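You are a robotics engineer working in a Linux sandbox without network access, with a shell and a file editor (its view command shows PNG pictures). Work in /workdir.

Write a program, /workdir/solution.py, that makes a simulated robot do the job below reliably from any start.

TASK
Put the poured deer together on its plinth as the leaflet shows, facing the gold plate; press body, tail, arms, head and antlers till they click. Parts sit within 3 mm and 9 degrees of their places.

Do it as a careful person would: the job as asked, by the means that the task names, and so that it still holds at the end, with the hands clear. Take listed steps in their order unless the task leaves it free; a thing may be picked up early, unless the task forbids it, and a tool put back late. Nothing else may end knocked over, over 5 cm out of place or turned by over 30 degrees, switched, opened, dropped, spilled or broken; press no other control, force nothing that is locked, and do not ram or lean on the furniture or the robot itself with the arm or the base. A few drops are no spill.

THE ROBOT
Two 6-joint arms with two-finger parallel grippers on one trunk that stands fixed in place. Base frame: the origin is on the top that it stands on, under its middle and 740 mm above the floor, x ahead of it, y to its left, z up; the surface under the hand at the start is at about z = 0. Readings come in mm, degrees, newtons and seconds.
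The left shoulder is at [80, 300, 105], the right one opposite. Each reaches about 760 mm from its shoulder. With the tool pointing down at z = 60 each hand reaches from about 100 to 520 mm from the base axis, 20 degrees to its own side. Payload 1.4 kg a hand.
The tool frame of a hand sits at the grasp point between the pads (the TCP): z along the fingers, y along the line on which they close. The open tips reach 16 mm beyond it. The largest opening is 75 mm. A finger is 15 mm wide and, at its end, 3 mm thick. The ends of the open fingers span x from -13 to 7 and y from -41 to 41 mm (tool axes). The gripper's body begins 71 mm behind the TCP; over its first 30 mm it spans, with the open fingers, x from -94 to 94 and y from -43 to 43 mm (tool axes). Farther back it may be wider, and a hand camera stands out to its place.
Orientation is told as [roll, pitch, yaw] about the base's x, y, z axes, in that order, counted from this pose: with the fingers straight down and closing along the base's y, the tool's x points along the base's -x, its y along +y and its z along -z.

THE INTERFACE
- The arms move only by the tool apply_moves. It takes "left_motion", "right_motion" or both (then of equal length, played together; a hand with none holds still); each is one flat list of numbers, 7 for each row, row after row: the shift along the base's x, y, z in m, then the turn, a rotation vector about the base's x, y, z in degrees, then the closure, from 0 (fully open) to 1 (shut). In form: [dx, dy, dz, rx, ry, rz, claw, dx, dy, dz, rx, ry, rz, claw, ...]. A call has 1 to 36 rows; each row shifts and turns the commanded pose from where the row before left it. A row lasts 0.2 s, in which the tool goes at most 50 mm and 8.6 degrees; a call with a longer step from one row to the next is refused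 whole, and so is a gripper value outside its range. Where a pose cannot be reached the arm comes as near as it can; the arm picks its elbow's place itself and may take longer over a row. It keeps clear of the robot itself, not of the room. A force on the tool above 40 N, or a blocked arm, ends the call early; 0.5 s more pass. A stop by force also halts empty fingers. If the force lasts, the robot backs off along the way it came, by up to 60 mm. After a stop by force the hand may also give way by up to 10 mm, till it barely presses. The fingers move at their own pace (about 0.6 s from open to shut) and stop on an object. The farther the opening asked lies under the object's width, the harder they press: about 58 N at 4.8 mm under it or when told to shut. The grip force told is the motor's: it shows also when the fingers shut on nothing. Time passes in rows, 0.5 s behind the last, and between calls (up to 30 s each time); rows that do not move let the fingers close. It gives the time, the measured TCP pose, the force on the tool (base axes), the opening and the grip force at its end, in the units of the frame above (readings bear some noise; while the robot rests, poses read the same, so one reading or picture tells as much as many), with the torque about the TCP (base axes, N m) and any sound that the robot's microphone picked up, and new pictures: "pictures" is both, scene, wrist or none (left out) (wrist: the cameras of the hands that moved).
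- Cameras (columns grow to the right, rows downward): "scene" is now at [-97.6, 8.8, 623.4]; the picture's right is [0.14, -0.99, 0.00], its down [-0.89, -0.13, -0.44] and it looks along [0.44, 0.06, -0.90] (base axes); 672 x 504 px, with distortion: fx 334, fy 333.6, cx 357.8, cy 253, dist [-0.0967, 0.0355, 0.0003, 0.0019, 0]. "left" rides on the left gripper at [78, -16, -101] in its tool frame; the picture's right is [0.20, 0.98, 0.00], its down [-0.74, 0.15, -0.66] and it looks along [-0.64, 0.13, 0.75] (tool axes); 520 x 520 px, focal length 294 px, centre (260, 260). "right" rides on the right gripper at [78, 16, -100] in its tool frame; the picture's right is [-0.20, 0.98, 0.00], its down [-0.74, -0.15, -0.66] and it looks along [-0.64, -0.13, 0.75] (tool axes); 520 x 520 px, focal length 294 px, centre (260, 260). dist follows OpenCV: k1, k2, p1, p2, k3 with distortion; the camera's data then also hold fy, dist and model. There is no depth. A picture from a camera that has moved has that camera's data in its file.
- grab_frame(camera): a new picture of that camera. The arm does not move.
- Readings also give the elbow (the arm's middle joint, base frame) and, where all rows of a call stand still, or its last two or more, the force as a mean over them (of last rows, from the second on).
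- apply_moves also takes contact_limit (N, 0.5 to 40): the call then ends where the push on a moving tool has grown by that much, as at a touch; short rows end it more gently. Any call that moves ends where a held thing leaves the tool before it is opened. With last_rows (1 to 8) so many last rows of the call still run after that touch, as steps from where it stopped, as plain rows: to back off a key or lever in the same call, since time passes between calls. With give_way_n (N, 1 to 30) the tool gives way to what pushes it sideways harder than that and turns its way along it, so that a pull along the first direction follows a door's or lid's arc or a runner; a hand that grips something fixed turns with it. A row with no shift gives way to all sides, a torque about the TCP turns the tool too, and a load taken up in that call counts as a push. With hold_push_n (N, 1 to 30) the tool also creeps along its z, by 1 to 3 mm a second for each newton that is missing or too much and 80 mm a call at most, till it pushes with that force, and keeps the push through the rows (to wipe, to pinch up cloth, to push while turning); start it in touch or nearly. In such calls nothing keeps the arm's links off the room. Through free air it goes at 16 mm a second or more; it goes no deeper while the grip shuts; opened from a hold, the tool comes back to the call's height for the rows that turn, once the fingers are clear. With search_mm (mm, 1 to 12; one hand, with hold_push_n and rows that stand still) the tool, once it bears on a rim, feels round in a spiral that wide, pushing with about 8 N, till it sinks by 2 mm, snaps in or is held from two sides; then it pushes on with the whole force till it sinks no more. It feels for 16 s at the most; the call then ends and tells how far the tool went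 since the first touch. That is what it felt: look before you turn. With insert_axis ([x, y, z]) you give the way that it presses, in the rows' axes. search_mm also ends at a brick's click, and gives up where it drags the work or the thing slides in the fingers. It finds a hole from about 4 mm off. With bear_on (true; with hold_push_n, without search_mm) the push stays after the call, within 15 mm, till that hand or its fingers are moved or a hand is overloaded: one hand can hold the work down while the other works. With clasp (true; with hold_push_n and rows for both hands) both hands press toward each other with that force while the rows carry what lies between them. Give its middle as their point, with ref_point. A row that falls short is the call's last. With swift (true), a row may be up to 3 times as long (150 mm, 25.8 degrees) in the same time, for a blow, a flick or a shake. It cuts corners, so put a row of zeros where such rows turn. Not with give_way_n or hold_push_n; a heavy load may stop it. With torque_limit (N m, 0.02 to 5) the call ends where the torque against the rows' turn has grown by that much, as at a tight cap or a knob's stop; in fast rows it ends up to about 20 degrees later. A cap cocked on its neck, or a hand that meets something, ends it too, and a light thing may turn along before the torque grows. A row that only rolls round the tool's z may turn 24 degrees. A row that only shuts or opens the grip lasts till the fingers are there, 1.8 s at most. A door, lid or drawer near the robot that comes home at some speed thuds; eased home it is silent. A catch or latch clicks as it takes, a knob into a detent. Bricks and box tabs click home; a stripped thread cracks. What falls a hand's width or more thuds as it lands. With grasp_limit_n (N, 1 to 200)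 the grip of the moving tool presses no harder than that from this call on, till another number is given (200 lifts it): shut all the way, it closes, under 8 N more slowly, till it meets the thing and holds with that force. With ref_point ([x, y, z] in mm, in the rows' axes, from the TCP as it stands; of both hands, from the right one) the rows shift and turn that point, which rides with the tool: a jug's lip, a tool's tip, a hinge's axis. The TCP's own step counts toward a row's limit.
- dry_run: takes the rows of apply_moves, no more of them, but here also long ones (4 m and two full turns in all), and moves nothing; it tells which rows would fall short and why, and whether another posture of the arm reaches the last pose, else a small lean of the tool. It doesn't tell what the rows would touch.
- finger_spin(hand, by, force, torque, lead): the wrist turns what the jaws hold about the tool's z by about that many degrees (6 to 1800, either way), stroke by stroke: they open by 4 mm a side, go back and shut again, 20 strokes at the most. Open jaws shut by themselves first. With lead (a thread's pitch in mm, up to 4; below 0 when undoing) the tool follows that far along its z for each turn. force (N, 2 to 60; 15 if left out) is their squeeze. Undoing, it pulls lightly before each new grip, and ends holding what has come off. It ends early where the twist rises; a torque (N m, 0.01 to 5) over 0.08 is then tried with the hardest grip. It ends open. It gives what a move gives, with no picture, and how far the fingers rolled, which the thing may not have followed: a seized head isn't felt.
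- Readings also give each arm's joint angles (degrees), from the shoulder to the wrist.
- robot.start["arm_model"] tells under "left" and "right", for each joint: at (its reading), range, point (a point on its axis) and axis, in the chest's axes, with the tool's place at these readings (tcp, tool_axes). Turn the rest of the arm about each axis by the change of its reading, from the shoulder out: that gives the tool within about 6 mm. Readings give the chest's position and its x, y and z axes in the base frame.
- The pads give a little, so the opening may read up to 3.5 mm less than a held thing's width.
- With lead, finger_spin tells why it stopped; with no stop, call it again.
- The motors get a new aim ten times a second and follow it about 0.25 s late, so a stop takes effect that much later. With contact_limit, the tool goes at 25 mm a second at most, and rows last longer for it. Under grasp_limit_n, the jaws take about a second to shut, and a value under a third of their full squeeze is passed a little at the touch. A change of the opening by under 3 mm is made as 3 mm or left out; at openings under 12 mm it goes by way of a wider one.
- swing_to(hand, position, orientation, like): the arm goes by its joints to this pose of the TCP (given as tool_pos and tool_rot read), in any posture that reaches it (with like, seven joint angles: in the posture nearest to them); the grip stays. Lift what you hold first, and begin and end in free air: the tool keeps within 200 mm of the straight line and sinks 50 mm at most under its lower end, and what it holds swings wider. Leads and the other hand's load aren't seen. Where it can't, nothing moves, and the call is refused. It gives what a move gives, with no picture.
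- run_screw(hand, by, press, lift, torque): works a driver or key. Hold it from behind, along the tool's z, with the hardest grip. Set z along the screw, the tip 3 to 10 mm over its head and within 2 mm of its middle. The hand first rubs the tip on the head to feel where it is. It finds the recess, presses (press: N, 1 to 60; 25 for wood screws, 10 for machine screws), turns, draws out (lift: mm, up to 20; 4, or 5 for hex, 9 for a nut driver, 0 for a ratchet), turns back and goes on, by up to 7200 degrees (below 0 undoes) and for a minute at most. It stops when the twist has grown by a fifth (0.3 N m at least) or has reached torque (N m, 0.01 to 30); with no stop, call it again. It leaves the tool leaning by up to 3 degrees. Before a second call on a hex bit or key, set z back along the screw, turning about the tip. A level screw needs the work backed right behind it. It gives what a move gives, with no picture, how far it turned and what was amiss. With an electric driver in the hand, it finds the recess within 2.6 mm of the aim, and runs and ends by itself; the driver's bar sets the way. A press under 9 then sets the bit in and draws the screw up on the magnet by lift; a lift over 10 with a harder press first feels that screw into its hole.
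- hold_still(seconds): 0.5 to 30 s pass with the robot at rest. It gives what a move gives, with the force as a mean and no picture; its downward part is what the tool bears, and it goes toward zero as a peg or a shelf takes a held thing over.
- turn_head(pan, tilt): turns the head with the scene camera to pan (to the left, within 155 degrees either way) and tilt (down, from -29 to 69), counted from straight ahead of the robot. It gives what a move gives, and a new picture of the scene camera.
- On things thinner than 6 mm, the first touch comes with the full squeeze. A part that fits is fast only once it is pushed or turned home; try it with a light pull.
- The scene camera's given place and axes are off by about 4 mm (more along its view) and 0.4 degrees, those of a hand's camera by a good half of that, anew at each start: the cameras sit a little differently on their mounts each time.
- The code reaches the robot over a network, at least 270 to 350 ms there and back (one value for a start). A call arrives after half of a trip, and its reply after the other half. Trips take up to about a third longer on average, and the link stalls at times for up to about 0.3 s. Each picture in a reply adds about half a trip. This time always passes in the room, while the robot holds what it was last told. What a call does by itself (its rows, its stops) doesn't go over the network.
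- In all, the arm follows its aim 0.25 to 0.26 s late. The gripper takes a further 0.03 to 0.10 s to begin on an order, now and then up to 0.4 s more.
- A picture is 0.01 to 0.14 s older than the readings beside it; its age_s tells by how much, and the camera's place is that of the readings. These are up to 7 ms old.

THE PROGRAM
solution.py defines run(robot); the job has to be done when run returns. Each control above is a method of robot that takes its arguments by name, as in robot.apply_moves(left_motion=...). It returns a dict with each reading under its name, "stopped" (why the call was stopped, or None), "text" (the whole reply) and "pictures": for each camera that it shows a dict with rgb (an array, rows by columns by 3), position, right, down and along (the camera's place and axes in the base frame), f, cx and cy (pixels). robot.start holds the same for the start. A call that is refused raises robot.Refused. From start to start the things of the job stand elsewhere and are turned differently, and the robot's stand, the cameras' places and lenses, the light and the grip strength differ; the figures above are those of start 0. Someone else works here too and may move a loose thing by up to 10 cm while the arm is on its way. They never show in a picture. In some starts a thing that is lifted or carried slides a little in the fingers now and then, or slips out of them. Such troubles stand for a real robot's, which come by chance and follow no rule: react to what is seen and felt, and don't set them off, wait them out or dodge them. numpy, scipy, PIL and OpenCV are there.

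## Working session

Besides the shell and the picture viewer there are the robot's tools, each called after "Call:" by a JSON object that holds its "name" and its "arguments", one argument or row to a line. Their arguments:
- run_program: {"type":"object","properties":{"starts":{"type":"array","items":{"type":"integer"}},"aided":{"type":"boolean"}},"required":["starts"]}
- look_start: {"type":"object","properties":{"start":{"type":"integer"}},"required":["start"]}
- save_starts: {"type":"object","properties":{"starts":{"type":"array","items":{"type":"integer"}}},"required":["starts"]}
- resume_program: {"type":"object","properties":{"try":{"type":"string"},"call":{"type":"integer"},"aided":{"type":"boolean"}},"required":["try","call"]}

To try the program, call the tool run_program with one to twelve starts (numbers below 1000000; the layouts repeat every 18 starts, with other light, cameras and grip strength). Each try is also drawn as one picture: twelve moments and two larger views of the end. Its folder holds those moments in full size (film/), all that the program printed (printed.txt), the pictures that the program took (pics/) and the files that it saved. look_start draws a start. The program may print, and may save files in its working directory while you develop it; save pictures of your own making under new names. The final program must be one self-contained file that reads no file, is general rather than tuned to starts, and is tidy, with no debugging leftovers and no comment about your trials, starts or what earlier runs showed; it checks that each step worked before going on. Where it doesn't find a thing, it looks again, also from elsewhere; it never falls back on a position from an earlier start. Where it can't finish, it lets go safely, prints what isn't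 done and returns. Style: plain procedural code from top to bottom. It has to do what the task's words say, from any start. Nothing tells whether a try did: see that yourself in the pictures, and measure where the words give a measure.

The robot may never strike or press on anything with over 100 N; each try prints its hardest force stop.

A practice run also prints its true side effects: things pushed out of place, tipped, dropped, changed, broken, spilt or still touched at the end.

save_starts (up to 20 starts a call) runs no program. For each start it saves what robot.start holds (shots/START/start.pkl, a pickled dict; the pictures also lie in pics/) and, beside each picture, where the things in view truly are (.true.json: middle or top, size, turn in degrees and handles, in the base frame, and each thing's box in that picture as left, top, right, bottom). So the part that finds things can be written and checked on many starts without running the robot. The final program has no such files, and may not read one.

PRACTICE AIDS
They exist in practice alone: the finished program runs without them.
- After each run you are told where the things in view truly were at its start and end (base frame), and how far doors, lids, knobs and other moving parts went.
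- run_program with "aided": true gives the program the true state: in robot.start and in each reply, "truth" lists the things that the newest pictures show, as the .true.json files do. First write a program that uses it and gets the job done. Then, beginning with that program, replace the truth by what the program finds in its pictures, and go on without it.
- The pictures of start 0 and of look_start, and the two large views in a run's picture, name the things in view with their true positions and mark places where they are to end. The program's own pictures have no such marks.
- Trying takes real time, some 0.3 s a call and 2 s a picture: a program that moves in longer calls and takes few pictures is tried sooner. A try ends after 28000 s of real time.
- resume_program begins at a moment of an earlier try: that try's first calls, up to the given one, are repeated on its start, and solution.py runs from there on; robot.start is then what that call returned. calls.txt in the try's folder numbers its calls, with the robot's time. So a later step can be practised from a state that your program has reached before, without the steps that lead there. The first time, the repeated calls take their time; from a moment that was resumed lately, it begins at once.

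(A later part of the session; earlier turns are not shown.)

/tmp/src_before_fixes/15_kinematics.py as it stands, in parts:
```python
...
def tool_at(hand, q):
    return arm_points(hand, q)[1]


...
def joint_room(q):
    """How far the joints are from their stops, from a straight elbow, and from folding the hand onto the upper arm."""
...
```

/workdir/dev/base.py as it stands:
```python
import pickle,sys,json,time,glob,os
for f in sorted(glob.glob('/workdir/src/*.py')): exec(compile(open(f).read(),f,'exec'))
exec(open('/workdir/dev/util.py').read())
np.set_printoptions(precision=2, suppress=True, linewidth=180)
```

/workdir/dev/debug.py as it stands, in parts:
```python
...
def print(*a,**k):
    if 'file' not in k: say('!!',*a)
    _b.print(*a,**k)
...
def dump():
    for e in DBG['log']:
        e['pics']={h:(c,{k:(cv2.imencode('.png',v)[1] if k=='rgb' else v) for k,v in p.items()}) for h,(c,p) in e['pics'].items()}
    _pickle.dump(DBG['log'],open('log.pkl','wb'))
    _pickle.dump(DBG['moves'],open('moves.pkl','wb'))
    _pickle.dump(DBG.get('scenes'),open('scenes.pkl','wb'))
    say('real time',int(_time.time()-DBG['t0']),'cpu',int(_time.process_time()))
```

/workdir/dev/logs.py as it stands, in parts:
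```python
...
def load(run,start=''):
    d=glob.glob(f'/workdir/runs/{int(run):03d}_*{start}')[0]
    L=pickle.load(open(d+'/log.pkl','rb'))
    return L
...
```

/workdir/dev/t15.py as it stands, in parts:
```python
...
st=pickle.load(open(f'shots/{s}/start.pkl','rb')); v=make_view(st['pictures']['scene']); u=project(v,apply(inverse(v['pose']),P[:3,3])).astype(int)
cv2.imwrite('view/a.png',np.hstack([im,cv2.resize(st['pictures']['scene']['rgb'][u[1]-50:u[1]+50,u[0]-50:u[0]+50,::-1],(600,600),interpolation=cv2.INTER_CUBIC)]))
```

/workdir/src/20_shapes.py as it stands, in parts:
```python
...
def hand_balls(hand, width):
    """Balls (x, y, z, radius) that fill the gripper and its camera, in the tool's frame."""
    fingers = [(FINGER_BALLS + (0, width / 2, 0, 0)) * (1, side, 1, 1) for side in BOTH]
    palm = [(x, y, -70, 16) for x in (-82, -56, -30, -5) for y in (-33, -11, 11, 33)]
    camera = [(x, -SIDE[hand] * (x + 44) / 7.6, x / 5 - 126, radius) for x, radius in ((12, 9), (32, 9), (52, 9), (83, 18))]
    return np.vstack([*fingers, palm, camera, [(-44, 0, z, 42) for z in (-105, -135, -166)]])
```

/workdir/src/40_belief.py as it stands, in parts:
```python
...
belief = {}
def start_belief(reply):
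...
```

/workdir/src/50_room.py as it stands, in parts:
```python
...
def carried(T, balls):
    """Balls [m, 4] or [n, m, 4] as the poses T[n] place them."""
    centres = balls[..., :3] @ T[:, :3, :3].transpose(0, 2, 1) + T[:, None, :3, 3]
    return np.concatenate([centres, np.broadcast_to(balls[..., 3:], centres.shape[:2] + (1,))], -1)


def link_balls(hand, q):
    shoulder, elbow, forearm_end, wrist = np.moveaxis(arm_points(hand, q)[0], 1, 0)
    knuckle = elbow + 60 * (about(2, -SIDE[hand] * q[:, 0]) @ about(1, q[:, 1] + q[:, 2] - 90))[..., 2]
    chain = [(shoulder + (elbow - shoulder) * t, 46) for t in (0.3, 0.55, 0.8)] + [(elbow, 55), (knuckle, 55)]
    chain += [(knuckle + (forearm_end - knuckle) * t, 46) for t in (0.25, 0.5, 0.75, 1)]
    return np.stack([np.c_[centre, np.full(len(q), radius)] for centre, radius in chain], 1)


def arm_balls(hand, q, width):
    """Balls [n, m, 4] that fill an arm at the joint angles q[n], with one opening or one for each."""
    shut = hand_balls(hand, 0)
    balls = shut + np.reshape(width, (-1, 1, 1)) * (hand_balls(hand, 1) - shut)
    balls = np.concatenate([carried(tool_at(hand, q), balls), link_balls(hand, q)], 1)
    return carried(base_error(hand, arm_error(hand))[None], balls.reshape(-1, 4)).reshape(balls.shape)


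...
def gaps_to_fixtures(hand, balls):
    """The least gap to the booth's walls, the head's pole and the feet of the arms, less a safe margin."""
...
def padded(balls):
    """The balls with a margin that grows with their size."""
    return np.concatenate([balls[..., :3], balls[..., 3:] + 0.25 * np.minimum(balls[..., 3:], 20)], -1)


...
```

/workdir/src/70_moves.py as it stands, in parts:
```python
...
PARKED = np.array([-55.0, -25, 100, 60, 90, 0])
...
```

```bash
cd /workdir && export OMP_NUM_THREADS=1 OPENBLAS_NUM_THREADS=1 && cat > /tmp/t3.py <<'EOF'
exec(open('/workdir/dev/base.py').read())
import re,collections
st=pickle.load(open('shots/1/start.pkl','rb')); start_belief(st)
D=[]
for f,h in [(f,'right') for f in glob.glob('runs/027_*/probe.pkl')]+[('runs/020_start18/probe.pkl','left'),('runs/011_start0/log.pkl','left')]:
    for Q,t in pickle.load(open(f,'rb')):
        m=re.search(r'\(row (\d+): (.*?); short by (\S+) mm',t)
        if m: D.append((h,Q,int(m[1])-1,m[2],float(m[3]),f[5:8]))
        else: D.append((h,Q,len(Q),None,0,f[5:8]))
pickle.dump(D,open('/tmp/probes.pkl','wb'))
print(collections.Counter((d[5],d[3] and d[3][:34]) for d in D))
np.set_printoptions(precision=0)
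rows=[]
for h,Q,r,why,short,src in D:
    if why and 'meet' in why and r>8 and src=='027':
        q=Q[r:r+1]; B=arm_balls(h,q,75); g=gaps_to_fixtures(h,padded(B))[0]; room=joint_room(q)[0]
        rows.append((why[-10:],g,room,short,tool_at(h,q)[0,:3,3],q[0]))
for why in set(r[0] for r in rows):
    R=[r for r in rows if r[0]==why]
    un=[r for r in R if r[1]>0 and r[2]>0]
    print(why,len(R),'unexplained',len(un), 'by zone',collections.Counter('far' if r[4][1]>120 else 'mid' if r[4][1]>-140 else 'own' for r in R),collections.Counter('far' if r[4][1]>120 else 'mid' if r[4][1]>-140 else 'own' for r in un))
    for r in un[:25]: print('   ',round(r[1]),round(r[2]),r[3],r[4],r[5])
EOF
python /tmp/t3.py
```

```text
Counter({('027', None): 1371, ('027', "the arm would meet the robot's bod"): 510, ('011', None): 352, ('020', None): 243, ('027', 'the arm would meet the other arm'): 219, ('020', "the arm would meet the robot's bod"): 156, ('011', "the arm would meet the robot's bod"): 130, ('011', 'the arm would meet the other arm'): 18, ('020', 'the arm would meet the other arm'): 1})
 other arm 109 unexplained 12 by zone Counter({'far': 107, 'mid': 2}) Counter({'far': 12})
    5 7 3.0 [213. 266. 112.] [ 79.  29. 101.  -6. 118. 111.]
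    20 21 6.0 [137. 240.  79.] [73. 49. 51. 64. 77. 97.]
    1 39 6.0 [151. 267. 103.] [ 82.  34.  76.  28.  79. -79.]
    8 30 5.0 [167. 325. 153.] [ 77.  44.  56.  27.  63. -60.]
    1 24 5.0 [121. 205. 109.] [ 83.  39.  56.  64.  74. -69.]
    9 19 5.0 [153. 293.  79.] [74. 39. 84. 11. 79. 99.]
    12 7 4.0 [206. 256. 106.] [ 78.  28.  94.  10. 112. 111.]
    3 20 5.0 [144. 273. 102.] [ 80.  28.  97.   1.  68. -98.]
    6 28 4.0 [163. 263. 131.] [ 81.  38.  60.  47.  81. -90.]
    4 46 5.0 [118. 282. 148.] [76. 35. 72. 22. 71. 55.]
    1 29 5.0 [174. 301. 123.] [ 78.  45.  55.  33.  74. -39.]
    5 31 3.0 [164. 233. 103.] [ 82.  41.  57.  57.  84. -87.]
bot's body 486 unexplained 37 by zone Counter({'own': 262, 'mid': 145, 'far': 79}) Counter({'own': 20, 'far': 16, 'mid': 1})
    25 1 6.0 [ 108. -169.   25.] [ 53. -23. 146.  56.  89.  58.]
    3 22 4.0 [ 95. 149.  40.] [78. 46. 62. 66. 73. 19.]
    4 19 6.0 [ 85. 136.  22.] [81. 45. 66. 69. 89. 61.]
    29 23 4.0 [ 72. 172.  65.] [ 76.  20. 113.  -3.  45. -28.]
    6 1 3.0 [ 161. -420.   17.] [-67.  -8. 140.  53.  66. -33.]
    10 1 5.0 [ 176. -376.   55.] [-23. -22. 138.  62.  91. -27.]
    8 2 4.0 [ 248. -208.   60.] [ 11. -36. 149.  35.  65. -25.]
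    37 5 3.0 [ 131. -419.   26.] [-60. -22. 144.  55.  98.  38.]
    34 5 4.0 [ 105. -158.   46.] [ 84. -19. 138.  61.  89. -49.]
    2 37 5.0 [ 82. 153.  30.] [ 82.  15. 126.  -7.  61. -71.]
    5 1 3.0 [ 260. -369.   63.] [ -1. -34. 148.  35. 109. -15.]
    24 20 3.0 [131. 199.  40.] [66. 37. 95.  6. 42. 23.]
    21 18 4.0 [141. 210.  30.] [66. 47. 75. 28. 40.  9.]
    2 49 4.0 [209. 290.  74.] [ 76.  36.  93. -13. 103.  46.]
    6 1 3.0 [112. -95.  86.] [ 69. -50. 151.  34.  75. -24.]
    30 5 5.0 [  71. -150.   33.] [ 75.  -7. 134.  64.  94.  61.]
    6 1 4.0 [ 251. -348.   57.] [-16. -29. 142.  43.  89.   2.]
    15 50 4.0 [222. 309.  47.] [74. 46. 76.  1. 96. 35.]
    9 13 3.0 [104. 208.  76.] [ 79.  24.  97.  26.  88. 105.]
    0 28 4.0 [170. 321.  50.] [ 73.  46.  84.  -6.  50. -90.]
    4 0 5.0 [ 233. -398.   45.] [-66. -10. 143.  43.  42. -12.]
    48 3 6.0 [ 127. -411.   56.] [-81.   1. 129.  72.  75.   8.]
    39 2 4.0 [ 108. -162.   60.] [ 74. -22. 136.  65.  81. -55.]
    2 2 4.0 [ 223. -349.   30.] [-50. -14. 145.  51.  45. -49.]
    34 15 6.0 [ 79. 156.  53.] [ 75.  21. 108.  25.  69. 103.]
```

```bash
cd /workdir && export OMP_NUM_THREADS=1 OPENBLAS_NUM_THREADS=1 && cat > /tmp/t4.py <<'EOF'
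exec(open('/workdir/dev/base.py').read())
from scipy.spatial import cKDTree
st=pickle.load(open('shots/1/start.pkl','rb')); start_belief(st)
D=pickle.load(open('/tmp/probes.pkl','rb'))
Q=np.vstack([Q[max(8,r-12):r:2] for h,Q,r,why,short,src in D if src=='027' and r>9]+[Q[r-1:r] for h,Q,r,why,short,src in D if src=='027' and r>9])
B=carried(tool_at('right',Q),hand_balls('right',75)).reshape(-1,4); print(B.shape)
ims=[]
xs,ys=np.arange(-20,240,2.),np.arange(-440,440,2.)
for z in (10,25,45,70,100,130):
    im=np.zeros((len(xs),len(ys)),np.uint8)
    b=B[np.abs(B[:,2]-z)<B[:,3]+3]
    for x,y,zz,r in b: cv2.circle(im,(int((y-ys[0])/2),int((x-xs[0])/2)),int(np.sqrt(max(r*r-(zz-z)**2,0))/2),255,-1)
    im=cv2.cvtColor(im,cv2.COLOR_GRAY2BGR)
    for c,r in (((60,300),68),((60,-300),55),((0,0),65 if z<110 else 50)): cv2.circle(im,(int((c[1]-ys[0])/2),int((c[0]-xs[0])/2)),r//2,(0,0,255),1)
    for x in (0,50,100,150,200): im[int((x-xs[0])/2),::5]=(0,200,0)
    for y in range(-400,401,100): im[::5,int((y-ys[0])/2)]=(0,200,0)
    im=cv2.resize(im[::-1,::-1],None,fx=1.4,fy=1.4); cv2.putText(im,f'z {z}',(5,15),0,0.5,(255,0,0),1); ims.append(im)
cv2.imwrite('view/a.png',np.vstack([np.hstack(ims[i:i+2]) for i in (0,2,4)]))
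EOF
python /tmp/t4.py
```

```text
(1868160, 4)
```

View /workdir/view/a.png

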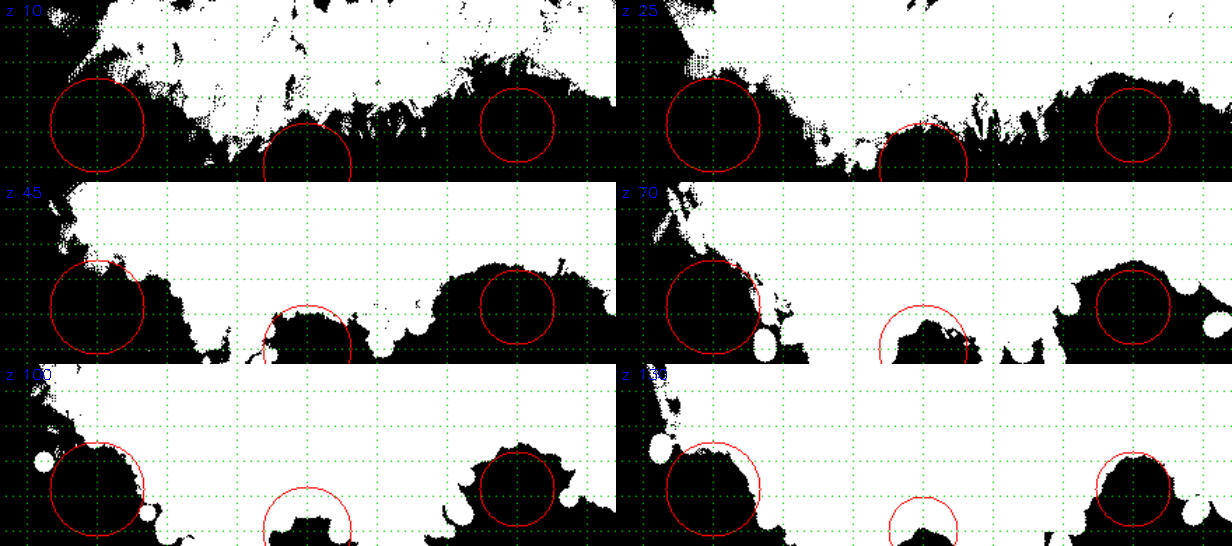

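```bash
cd /workdir && export OMP_NUM_THREADS=1 OPENBLAS_NUM_THREADS=1 && cat > /tmp/t5.py <<'EOF'
exec(open('/workdir/dev/base.py').read())
from scipy.optimize import differential_evolution, minimize
st=pickle.load(open('shots/1/start.pkl','rb')); start_belief(st); belief['mean'][:]=0
D=[d for d in pickle.load(open('/tmp/probes.pkl','rb')) if d[5]=='027' and d[2]>9 and (d[3] is None or 'meet' in d[3])]
free=np.array([Q[max(r-2,0)] if why else Q[-1] for h,Q,r,why,s,_ in D]); blocked=np.array([Q[r] for h,Q,r,why,s,_ in D if why])
ok=lambda Q:Q[(joint_room(Q)>6)]
free,blocked=ok(free),ok(blocked); print(len(free),len(blocked))
def prep(Q):
    B=padded(arm_balls('right',Q,75)); return B.astype(np.float32)
F,Bk=prep(free),prep(blocked)
def gap(B,p):
    hx,hy,top,m,ro,rs,p0,p1,pz,zo=p
    x,y,z,r=np.moveaxis(B,-1,0)
    g=np.minimum(np.hypot(np.maximum(np.hypot(x,y)-p0+20,0),np.maximum(z-pz,0))-20,np.hypot(x,y)-p1)
    g=np.minimum(g,np.where(r>45,1e3,np.sqrt(np.maximum(np.abs(x-60)-hx,0)**2+np.maximum(np.abs(np.abs(y)-300)-hy,0)**2+np.maximum(z-top,0)**2)-m))
    g=np.minimum(g,np.hypot(np.hypot(x-60,y-300),np.maximum(z-zo,0))-ro)
    g=np.minimum(g,np.where(r>45,1e3,np.hypot(np.hypot(x-60,y+300),np.maximum(z-105,0))-rs))
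    return (g-r).min(1)
def loss(p): return (np.logaddexp(0,-gap(F,p)/3).sum()+3*np.logaddexp(0,gap(Bk,p)/3).clip(0,4).sum())
def rep(p): 
    a,b=gap(F,p),gap(Bk,p); print(np.round(p),'free<0',(a<0).mean().round(3),'free<-8',(a<-8).mean().round(3),'blocked>0',(b>0).mean().round(3),'blocked>5',(b>5).mean().round(3),'>10',(b>10).mean().round(3))
p=np.array([35,100,20,30,68,55,65,50,30,105.]); rep(p); rep([0,0,0,-50,68,55,65,50,110,105])
r=minimize(loss,p,method='Powell',options={'maxfev':900,'xtol':0.5,'ftol':1e-3}); rep(r.x)
b=gap(Bk,r.x); np.set_printoptions(precision=0)
for q,g in zip(blocked[b>6],b[b>6]): print(round(g),tool_at('right',q)[:3,3],q)
EOF
python /tmp/t5.py
```

```text
1127 323
[ 35. 100.  20.  30.  68.  55.  65.  50.  30. 105.] free<0 0.506 free<-8 0.425 blocked>0 0.074 blocked>5 0.031 >10 0.006
[  0   0   0 -50  68  55  65  50 110 105] free<0 0.502 free<-8 0.429 blocked>0 0.09 blocked>5 0.053 >10 0.037
[ 16.  90.  38.  28.  60. -77.  44. -19.  83. 132.] free<0 0.209 free<-8 0.074 blocked>0 0.331 blocked>5 0.217 >10 0.13
28 [ 74.  25. 138.] [ 83.  -4. 107.  55.  94.  62.]
35 [ 69.  60. 188.] [ 83. -23. 129.  19.  93.  68.]
9 [212. 134.  56.] [ 87.  45.  69.  61. 126. -47.]
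6 [ 63. -48. 151.] [100.  -7. 106.  70.  98. -34.]
23 [213. 161.  93.] [ 86.  45.  61.  61. 128. -40.]
15 [103. 131.  69.] [ 88.  40.  63.  74.  86. -57.]
14 [91. 49. 80.] [ 93.  23.  88.  76.  91. -90.]
10 [120. 178.  95.] [ 87.  33.  69.  60.  88. -81.]
37 [57. 71. 87.] [86. 25. 82. 70. 92. 51.]
7 [211. 195. 109.] [ 87.  38.  72.  34. 137. -12.]
11 [ 65. -53.  86.] [ 77.  -6. 119.  67.  88.  94.]
18 [59. 42. 79.] [ 80.  15. 100.  61.  82.  64.]
12 [ 82. -48.  54.] [ 79.  20. 101.  77.  93.  57.]
50 [142. -36. 200.] [106. -11. 117.  73. 137. -97.]
17 [226. 130.  48.] [ 90.  53.  74.  57. 152. -57.]
15 [116.  16. 183.] [ 89.  -7. 102.  62. 121.  70.]
12 [137. 240.  79.] [73. 49. 51. 64. 77. 97.]
20 [107.  12. 108.] [ 93.  14.  95.  71. 100. -51.]
38 [227. 169. 112.] [ 87.  43.  65.  48. 149.   9.]
11 [ 97.   4. 155.] [ 96. -16. 119.  45. 102. -52.]
16 [230. 171.  48.] [ 86.  49.  66.  48. 151.  37.]
21 [107. 141.  95.] [ 87.  35.  65.  66. 105.  28.]
48 [222. 131. 134.] [ 86.  45.  54.  73. 149.  18.]
8 [136. 209. 108.] [ 89.  24.  91.  19. 107. -18.]
55 [142. 131. 151.] [ 85.  31.  59.  74.  94. -49.]
10 [ 73. -67.  96.] [ 96.  -9. 120.  58. 105.   6.]
35 [171. 184. 135.] [ 87.  32.  69.  52. 108. -52.]
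46 [170. 166. 140.] [ 86.  28.  72.  48. 122.  12.]
10 [121. 205. 109.] [ 83.  39.  56.  64.  74. -69.]
42 [148. -38. 188.] [105. -13. 122.  56. 141. -62.]
10 [109. -11. 185.] [105. -21. 123.  41. 126. -39.]
9 [ 57. -74.  53.] [ 76. -10. 131.  53.  84.  64.]
31 [192.  73. 145.] [ 90.  31.  74.  72. 138.  -9.]
31 [195. 153.  74.] [ 87.  36.  78.  44. 136.  12.]
6 [ 87.  61. 195.] [ 98. -18. 123.  22. 105. -57.]
30 [170. 159.  98.] [ 88.  32.  76.  58. 139.  89.]
8 [ 75.  55. 109.] [ 92.   1. 110.  43.  88. -54.]
6 [223. 232.  47.] [ 80.  51.  53.  47. 105. -32.]
10 [101.  39.  86.] [ 91.   8. 105.  58.  92. -85.]
10 [ 95. -81.  52.] [104. -13. 137.  55. 135.  96.]
31 [163. 168. 101.] [ 87.  38.  63.  60. 125.  36.]
22 [185. 148.  71.] [ 88.  37.  76.  55. 118. -65.]
8 [ 97. -34.  66.] [ 89.   7. 111.  64.  89. -61.]
33 [125. 190. 162.] [84. 36. 50. 65. 97.  9.]
14 [101.  73. 116.] [ 84.  13.  92.  58. 103.  50.]
8 [75. 38. 72.] [ 65.  -5. 143.   9.  56.  95.]
48 [128. 130. 126.] [ 87.  26.  74.  62.  95. -48.]
26 [224. 169. 107.] [ 88.  34.  85.  26. 139. -42.]
14 [117.  42. 113.] [ 75. -23. 146.   3.  94.  79.]
34 [201. 152.  65.] [ 87.  38.  77.  46. 142.  34.]
13 [ 73.  90. 158.] [ 86. -12. 124.  21.  72. -82.]
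23 [139. 151. 103.] [ 85.  45.  46.  79.  98. -26.]
8 [ 92.  23. 129.] [ 80.  -1. 106.  60.  96.  76.]
18 [163. 263. 131.] [ 81.  38.  60.  47.  81. -90.]
29 [ 99. 184. 153.] [ 89.  15.  92.  26. 105.  15.]
10 [ 97. 139.  89.] [87. 41. 57. 73. 99. 19.]
14 [117.  35. 112.] [ 84.  18.  86.  74. 110.  60.]
9 [74. -0. 26.] [ 61.  23. 117.  45.  44.  22.]
28 [222. 179. 143.] [ 87.  33.  75.  50. 127. -95.]
```

```bash
cd /workdir && export OMP_NUM_THREADS=1 OPENBLAS_NUM_THREADS=1 && cat > /tmp/t6.py <<'EOF'
src=open('/tmp/t5.py').read(); exec(src[:src.index('p=np.array([35')])
def parts(B):
    x,y,z,r=np.moveaxis(B,-1,0); big=r>45
    d={}
    d['pole link']=np.where(big,np.hypot(x,y)-r,1e3).min(1)
    d['pole hand high']=np.where(~big&(z-r>60),np.hypot(x,y)-r,1e3).min(1)
    d['pole hand low']=np.where(~big&(z-r<=60),np.hypot(x,y)-r,1e3).min(1)
    d['plate']=(np.sqrt(np.maximum(np.abs(x-60)-35,0)**2+np.maximum(np.abs(np.abs(y)-300)-100,0)**2+np.maximum(z-20,0)**2)-r+1e3*big).min(1)
    d['other']=(np.hypot(np.hypot(x-60,y-300),np.maximum(z-105,0))-r).min(1)
    d['own']=(np.hypot(np.hypot(x-60,y+300),np.maximum(z-105,0))-r+1e3*big).min(1)
    return d
a,b=parts(F),parts(Bk)
for k in a: print(k,'free pct 0,1,3,10',np.percentile(a[k],[0,1,3,10]).round())
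for lim in ({'pole link':30,'pole hand high':42,'pole hand low':62,'plate':28,'other':68,'own':55},{'pole link':22,'pole hand high':38,'pole hand low':62,'plate':28,'other':68,'own':55},
            {'pole link':36,'pole hand high':42,'pole hand low':62,'plate':30,'other':68,'own':60}):
    ga=np.min([a[k]-lim[k] for k in a],0); gb=np.min([b[k]-lim[k] for k in a],0)
    print(lim,'free<0',(ga<0).mean().round(3),(ga<-8).mean().round(3),'blocked>0',(gb>0).mean().round(3),(gb>5).mean().round(3),(gb>10).mean().round(3))
    print({k:int((a[k]-lim[k]<-4).sum()) for k in a})
np.set_printoptions(precision=0)
for i in np.flatnonzero(gb>3): print({k:int(b[k][i]) for k in b if b[k][i]<100},tool_at('right',blocked[i])[:3,3],blocked[i])
EOF
python /tmp/t6.py
```

```text
1127 323
pole link free pct 0,1,3,10 [-42. -37. -26.   7.]
pole hand high free pct 0,1,3,10 [-15.  -8.   2.  21.]
pole hand low free pct 0,1,3,10 [23. 42. 49. 77.]
plate free pct 0,1,3,10 [-3. 14. 22. 37.]
other free pct 0,1,3,10 [41. 54. 59. 74.]
own free pct 0,1,3,10 [ 69.  76.  87. 109.]
{'pole link': 30, 'pole hand high': 42, 'pole hand low': 62, 'plate': 28, 'other': 68, 'own': 55} free<0 0.432 0.335 blocked>0 0.102 0.059 0.025
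{'pole link': 221, 'pole hand high': 213, 'pole hand low': 62, 'plate': 42, 'other': 65, 'own': 0}
{'pole link': 22, 'pole hand high': 38, 'pole hand low': 62, 'plate': 28, 'other': 68, 'own': 55} free<0 0.404 0.296 blocked>0 0.158 0.096 0.034
{'pole link': 166, 'pole hand high': 186, 'pole hand low': 62, 'plate': 42, 'other': 65, 'own': 0}
{'pole link': 36, 'pole hand high': 42, 'pole hand low': 62, 'plate': 30, 'other': 68, 'own': 60} free<0 0.461 0.358 blocked>0 0.087 0.05 0.019
{'pole link': 262, 'pole hand high': 213, 'pole hand low': 62, 'plate': 50, 'other': 65, 'own': 0}
{'pole link': 65, 'plate': 86, 'other': 72} [213. 266. 112.] [ 79.  29. 101.  -6. 118. 111.]
{'pole link': 88, 'plate': 40, 'other': 87} [137. 240.  79.] [73. 49. 51. 64. 77. 97.]
{'pole link': 41, 'pole hand high': 58, 'plate': 37, 'other': 80} [ 94. 160.  66.] [84. 33. 76. 52. 93. 37.]
{'pole link': 51, 'plate': 61, 'other': 79} [151. 267. 103.] [ 82.  34.  76.  28.  79. -79.]
{'pole link': 77, 'other': 75} [167. 325. 153.] [ 77.  44.  56.  27.  63. -60.]
{'pole link': 50, 'plate': 68, 'other': 83} [121. 205. 109.] [ 83.  39.  56.  64.  74. -69.]
{'pole link': 88, 'plate': 45, 'other': 76} [153. 293.  79.] [74. 39. 84. 11. 79. 99.]
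{'pole link': 60, 'pole hand high': 63, 'pole hand low': 81, 'plate': 35} [ 65. 160.  33.] [ 81.  22. 142. -44.  82. 108.]
{'plate': 38, 'other': 92} [131. 199.  40.] [66. 37. 95.  6. 42. 23.]
{'pole link': 71, 'plate': 89, 'other': 79} [206. 256. 106.] [ 78.  28.  94.  10. 112. 111.]
{'pole link': 47, 'pole hand high': 84, 'other': 73} [ 94. 223. 155.] [83. 26. 75. 36. 85. 21.]
{'pole link': 57, 'pole hand high': 51, 'pole hand low': 76, 'plate': 77} [ 95. -81.  52.] [104. -13. 137.  55. 135.  96.]
{'pole link': 40, 'pole hand high': 80} [125. 190. 162.] [84. 36. 50. 65. 97.  9.]
{'plate': 37, 'other': 83} [123. 200.  46.] [70. 38. 83. 27. 54. 18.]
{'pole link': 50, 'pole hand high': 99, 'plate': 36, 'other': 87} [ 97. 204.  70.] [ 82.  25.  95.  17.  77. -10.]
{'pole link': 70, 'plate': 35, 'other': 83} [135. 229.  77.] [ 78.  30.  86.  21.  69. -36.]
{'pole link': 56, 'plate': 95, 'other': 99} [163. 263. 131.] [ 81.  38.  60.  47.  81. -90.]
{'pole link': 84, 'plate': 94, 'other': 71} [118. 282. 148.] [76. 35. 72. 22. 71. 55.]
{'pole link': 55, 'plate': 77, 'other': 79} [164. 233. 103.] [ 82.  41.  57.  57.  84. -87.]
```

```bash
cd /workdir && export OMP_NUM_THREADS=1 OPENBLAS_NUM_THREADS=1 && cat > /tmp/t7.py <<'EOF'
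src=open('/tmp/t6.py').read(); exec(src[:src.index('a,b=parts(F)')])
a,b=parts(F),parts(Bk)
lim={'plate':33,'other':70,'own':55}
ra=np.min([a[k]-lim[k] for k in lim],0); rb=np.min([b[k]-lim[k] for k in lim],0)
def pole(B,k,x0,R,R0,top):
    x,y,z,r=np.moveaxis(B,-1,0)
    return (np.minimum(np.hypot(x-x0+k*z,y)-R,np.hypot(np.maximum(np.hypot(x-x0,y)-R0+20,0),np.maximum(z-top,0))-20)-r).min(1)
res=[]
for k,x0,R in product((0,0.1,0.15,0.2,0.25,0.3),(-10,0,10),(20,30,40,50)):
    pa,pb=pole(F,k,x0,R,62,30),pole(Bk,k,x0,R,62,30)
    res.append((int((pa<-4).sum()+3*((np.minimum(pb,rb)>2).sum())),k,x0,R,int((pa<-4).sum()),int((np.minimum(pb,rb)>2).sum())))
for r in sorted(res)[:8]: print(r)
# per height: least free distance from the axis, in front
x,y,z,r=F.reshape(-1,4).T
for z0 in range(0,500,40):
    m=(np.abs(z-z0-20)<20)&(np.abs(y)<25)
    if m.any(): print(z0,np.percentile((x-r)[m],[0,1]).round())
EOF
python /tmp/t7.py
```

```text
1127 323
(313, 0.3, 10, 40, 124, 63)
(315, 0.3, 0, 50, 117, 66)
(325, 0.25, 0, 50, 160, 55)
(333, 0.25, 10, 30, 108, 75)
(337, 0.25, 0, 40, 97, 80)
(337, 0.25, 10, 40, 172, 55)
(338, 0.2, 0, 40, 146, 64)
(340, 0.2, 10, 20, 94, 82)
0 [52. 56.]
40 [17. 41.]
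80 [-2. 23.]
120 [-11.   5.]
160 [-30. -12.]
200 [-48. -27.]
240 [-46. -36.]
280 [-63. -58.]
320 [-79. -73.]
360 [-83. -79.]
400 [19. 19.]
```

```bash
cd /workdir && export OMP_NUM_THREADS=1 OPENBLAS_NUM_THREADS=1 && cat > /tmp/t8.py <<'EOF'
src=open('/tmp/t7.py').read(); exec(src[:src.index('res=[]')])
Lk=link_balls('left',PARKED[None])[0]; print(Lk.round())
def oth(B): return (np.linalg.norm(B[:,:,None,:3]-Lk[:6,:3],axis=-1)-B[:,:,None,3]-Lk[:6,3]).min((1,2))
oa,ob=oth(F),oth(Bk); print(np.percentile(oa,[0,1,3,10]).round())
res=[]
for k,x0,R,m,R0 in product((0.2,0.25,0.3),(0,),(35,42,50),(-10,0,8,16),(62,)):
    pa,pb=np.minimum(pole(F,k,x0,R,R0,30),oa-m),np.minimum(pole(Bk,k,x0,R,R0,30),ob-m)
    res.append((int((pa<-4).sum()+3*((np.minimum(pb,rb)>2).sum())),k,x0,R,m,int((pa<-4).sum()),int((np.minimum(pb,rb)>2).sum())))
for r in sorted(res)[:6]: print(r)
_,k,x0,R,m,_,_=sorted(res)[0]
gb=np.minimum(np.minimum(pole(Bk,k,x0,R,62,30),ob-m),rb); np.set_printoptions(precision=0)
why={tuple(Q[r].round(3)):w[-9:] for h,Q,r,w,s,_ in D if w}
for i in np.flatnonzero(gb>4): print(why[tuple(blocked[i].round(3))],int(gb[i]),int(ob[i]),int(pole(Bk[i:i+1],k,x0,R,62,30)[0]),{k:int(b[k][i]) for k in ('plate','other') if b[k][i]<100},tool_at('right',blocked[i])[:3,3],blocked[i])
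EOF
python /tmp/t8.py
```

```text
1127 323
[[ 52. 289. 177.  46.]
 [ 36. 266. 237.  46.]
 [ 20. 243. 296.  46.]
 [  8. 225. 344.  55.]
 [ -1. 212. 402.  55.]
 [ 33. 261. 418.  46.]
 [ 66. 309. 434.  46.]
 [100. 358. 450.  46.]
 [134. 406. 465.  46.]]
[-15.  -8.   1.  24.]
(291, 0.3, 0, 50, 8, 159, 44)
(298, 0.3, 0, 50, -10, 118, 60)
(302, 0.25, 0, 42, 8, 155, 49)
(302, 0.3, 0, 50, 0, 137, 55)
(304, 0.25, 0, 50, 8, 202, 34)
(304, 0.3, 0, 50, 16, 190, 38)
other arm 8 24 73 {'plate': 41, 'other': 87} [162. 179.  56.] [ 87.  40.  70.  58. 131.  82.]
other arm 5 13 75 {'plate': 58, 'other': 87} [213. 161.  93.] [ 86.  45.  61.  61. 128. -40.]
ot's body 21 195 21 {} [142. -36. 200.] [106. -11. 117.  73. 137. -97.]
other arm 9 32 63 {'plate': 42, 'other': 89} [177. 141.  57.] [ 88.  38.  77.  51. 121. -32.]
other arm 12 20 69 {'plate': 50, 'other': 83} [230. 171.  48.] [ 86.  49.  66.  48. 151.  37.]
ot's body 4 126 4 {} [ 70. -29.  87.] [ 86.   8. 105.  65.  89.   5.]
ot's body 4 25 27 {'plate': 37, 'other': 80} [ 94. 160.  66.] [84. 33. 76. 52. 93. 37.]
other arm 13 21 22 {'plate': 64, 'other': 93} [107. 141.  95.] [ 87.  35.  65.  66. 105.  28.]
other arm 24 32 101 {} [142. 131. 151.] [ 85.  31.  59.  74.  94. -49.]
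other arm 8 16 84 {} [171. 184. 135.] [ 87.  32.  69.  52. 108. -52.]
other arm 24 32 70 {} [170. 166. 140.] [ 86.  28.  72.  48. 122.  12.]
ot's body 13 185 13 {} [148. -38. 188.] [105. -13. 122.  56. 141. -62.]
ot's body 4 193 4 {'plate': 94} [106. -48.  38.] [ 84.  -3. 127.  43.  91. -20.]
ot's body 7 151 7 {} [111.   1.  57.] [ 92.   4. 118.  42. 112.  -0.]
ot's body 5 82 66 {'plate': 38, 'other': 92} [131. 199.  40.] [66. 37. 95.  6. 42. 23.]
other arm 16 24 69 {} [192.  73. 145.] [ 90.  31.  74.  72. 138.  -9.]
other arm 21 34 50 {'plate': 62, 'other': 91} [195. 153.  74.] [ 87.  36.  78.  44. 136.  12.]
other arm 21 29 71 {'plate': 70} [170. 159.  98.] [ 88.  32.  76.  58. 139.  89.]
ot's body 19 234 19 {'plate': 77} [ 95. -81.  52.] [104. -13. 137.  55. 135.  96.]
other arm 7 15 61 {'plate': 75, 'other': 99} [163. 168. 101.] [ 87.  38.  63.  60. 125.  36.]
other arm 12 30 65 {'plate': 66, 'other': 82} [185. 148.  71.] [ 88.  37.  76.  55. 118. -65.]
ot's body 5 32 5 {'plate': 38, 'other': 78} [ 95. 190.  62.] [ 88.  17. 116.  -8. 102.  26.]
ot's body 6 177 6 {} [122.   5.  29.] [ 82.  -1. 129.  28.  87. -40.]
ot's body 4 56 74 {'plate': 37, 'other': 83} [123. 200.  46.] [70. 38. 83. 27. 54. 18.]
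ot's body 4 39 4 {'plate': 90} [114.  25.  62.] [ 98.  36.  83.  78. 125.  -2.]
other arm 22 30 87 {} [128. 130. 126.] [ 87.  26.  74.  62.  95. -48.]
other arm 16 34 66 {'plate': 67, 'other': 86} [224. 169. 107.] [ 88.  34.  85.  26. 139. -42.]
other arm 24 36 44 {'plate': 57} [201. 152.  65.] [ 87.  38.  77.  46. 142.  34.]
ot's body 5 174 5 {} [116. -79.  67.] [ 93.  -2. 123.  57. 113.  -5.]
ot's body 4 179 4 {} [ 98. -82.  45.] [ 83.   1. 122.  57.  89. -18.]
ot's body 6 113 6 {} [110. -51.  54.] [ 87.  15. 107.  66.  99. -13.]
ot's body 10 215 10 {} [148. -24.  99.] [ 98. -27. 154.   3. 125. -51.]
other arm 24 32 79 {'other': 97} [222. 179. 143.] [ 87.  33.  75.  50. 127. -95.]
```

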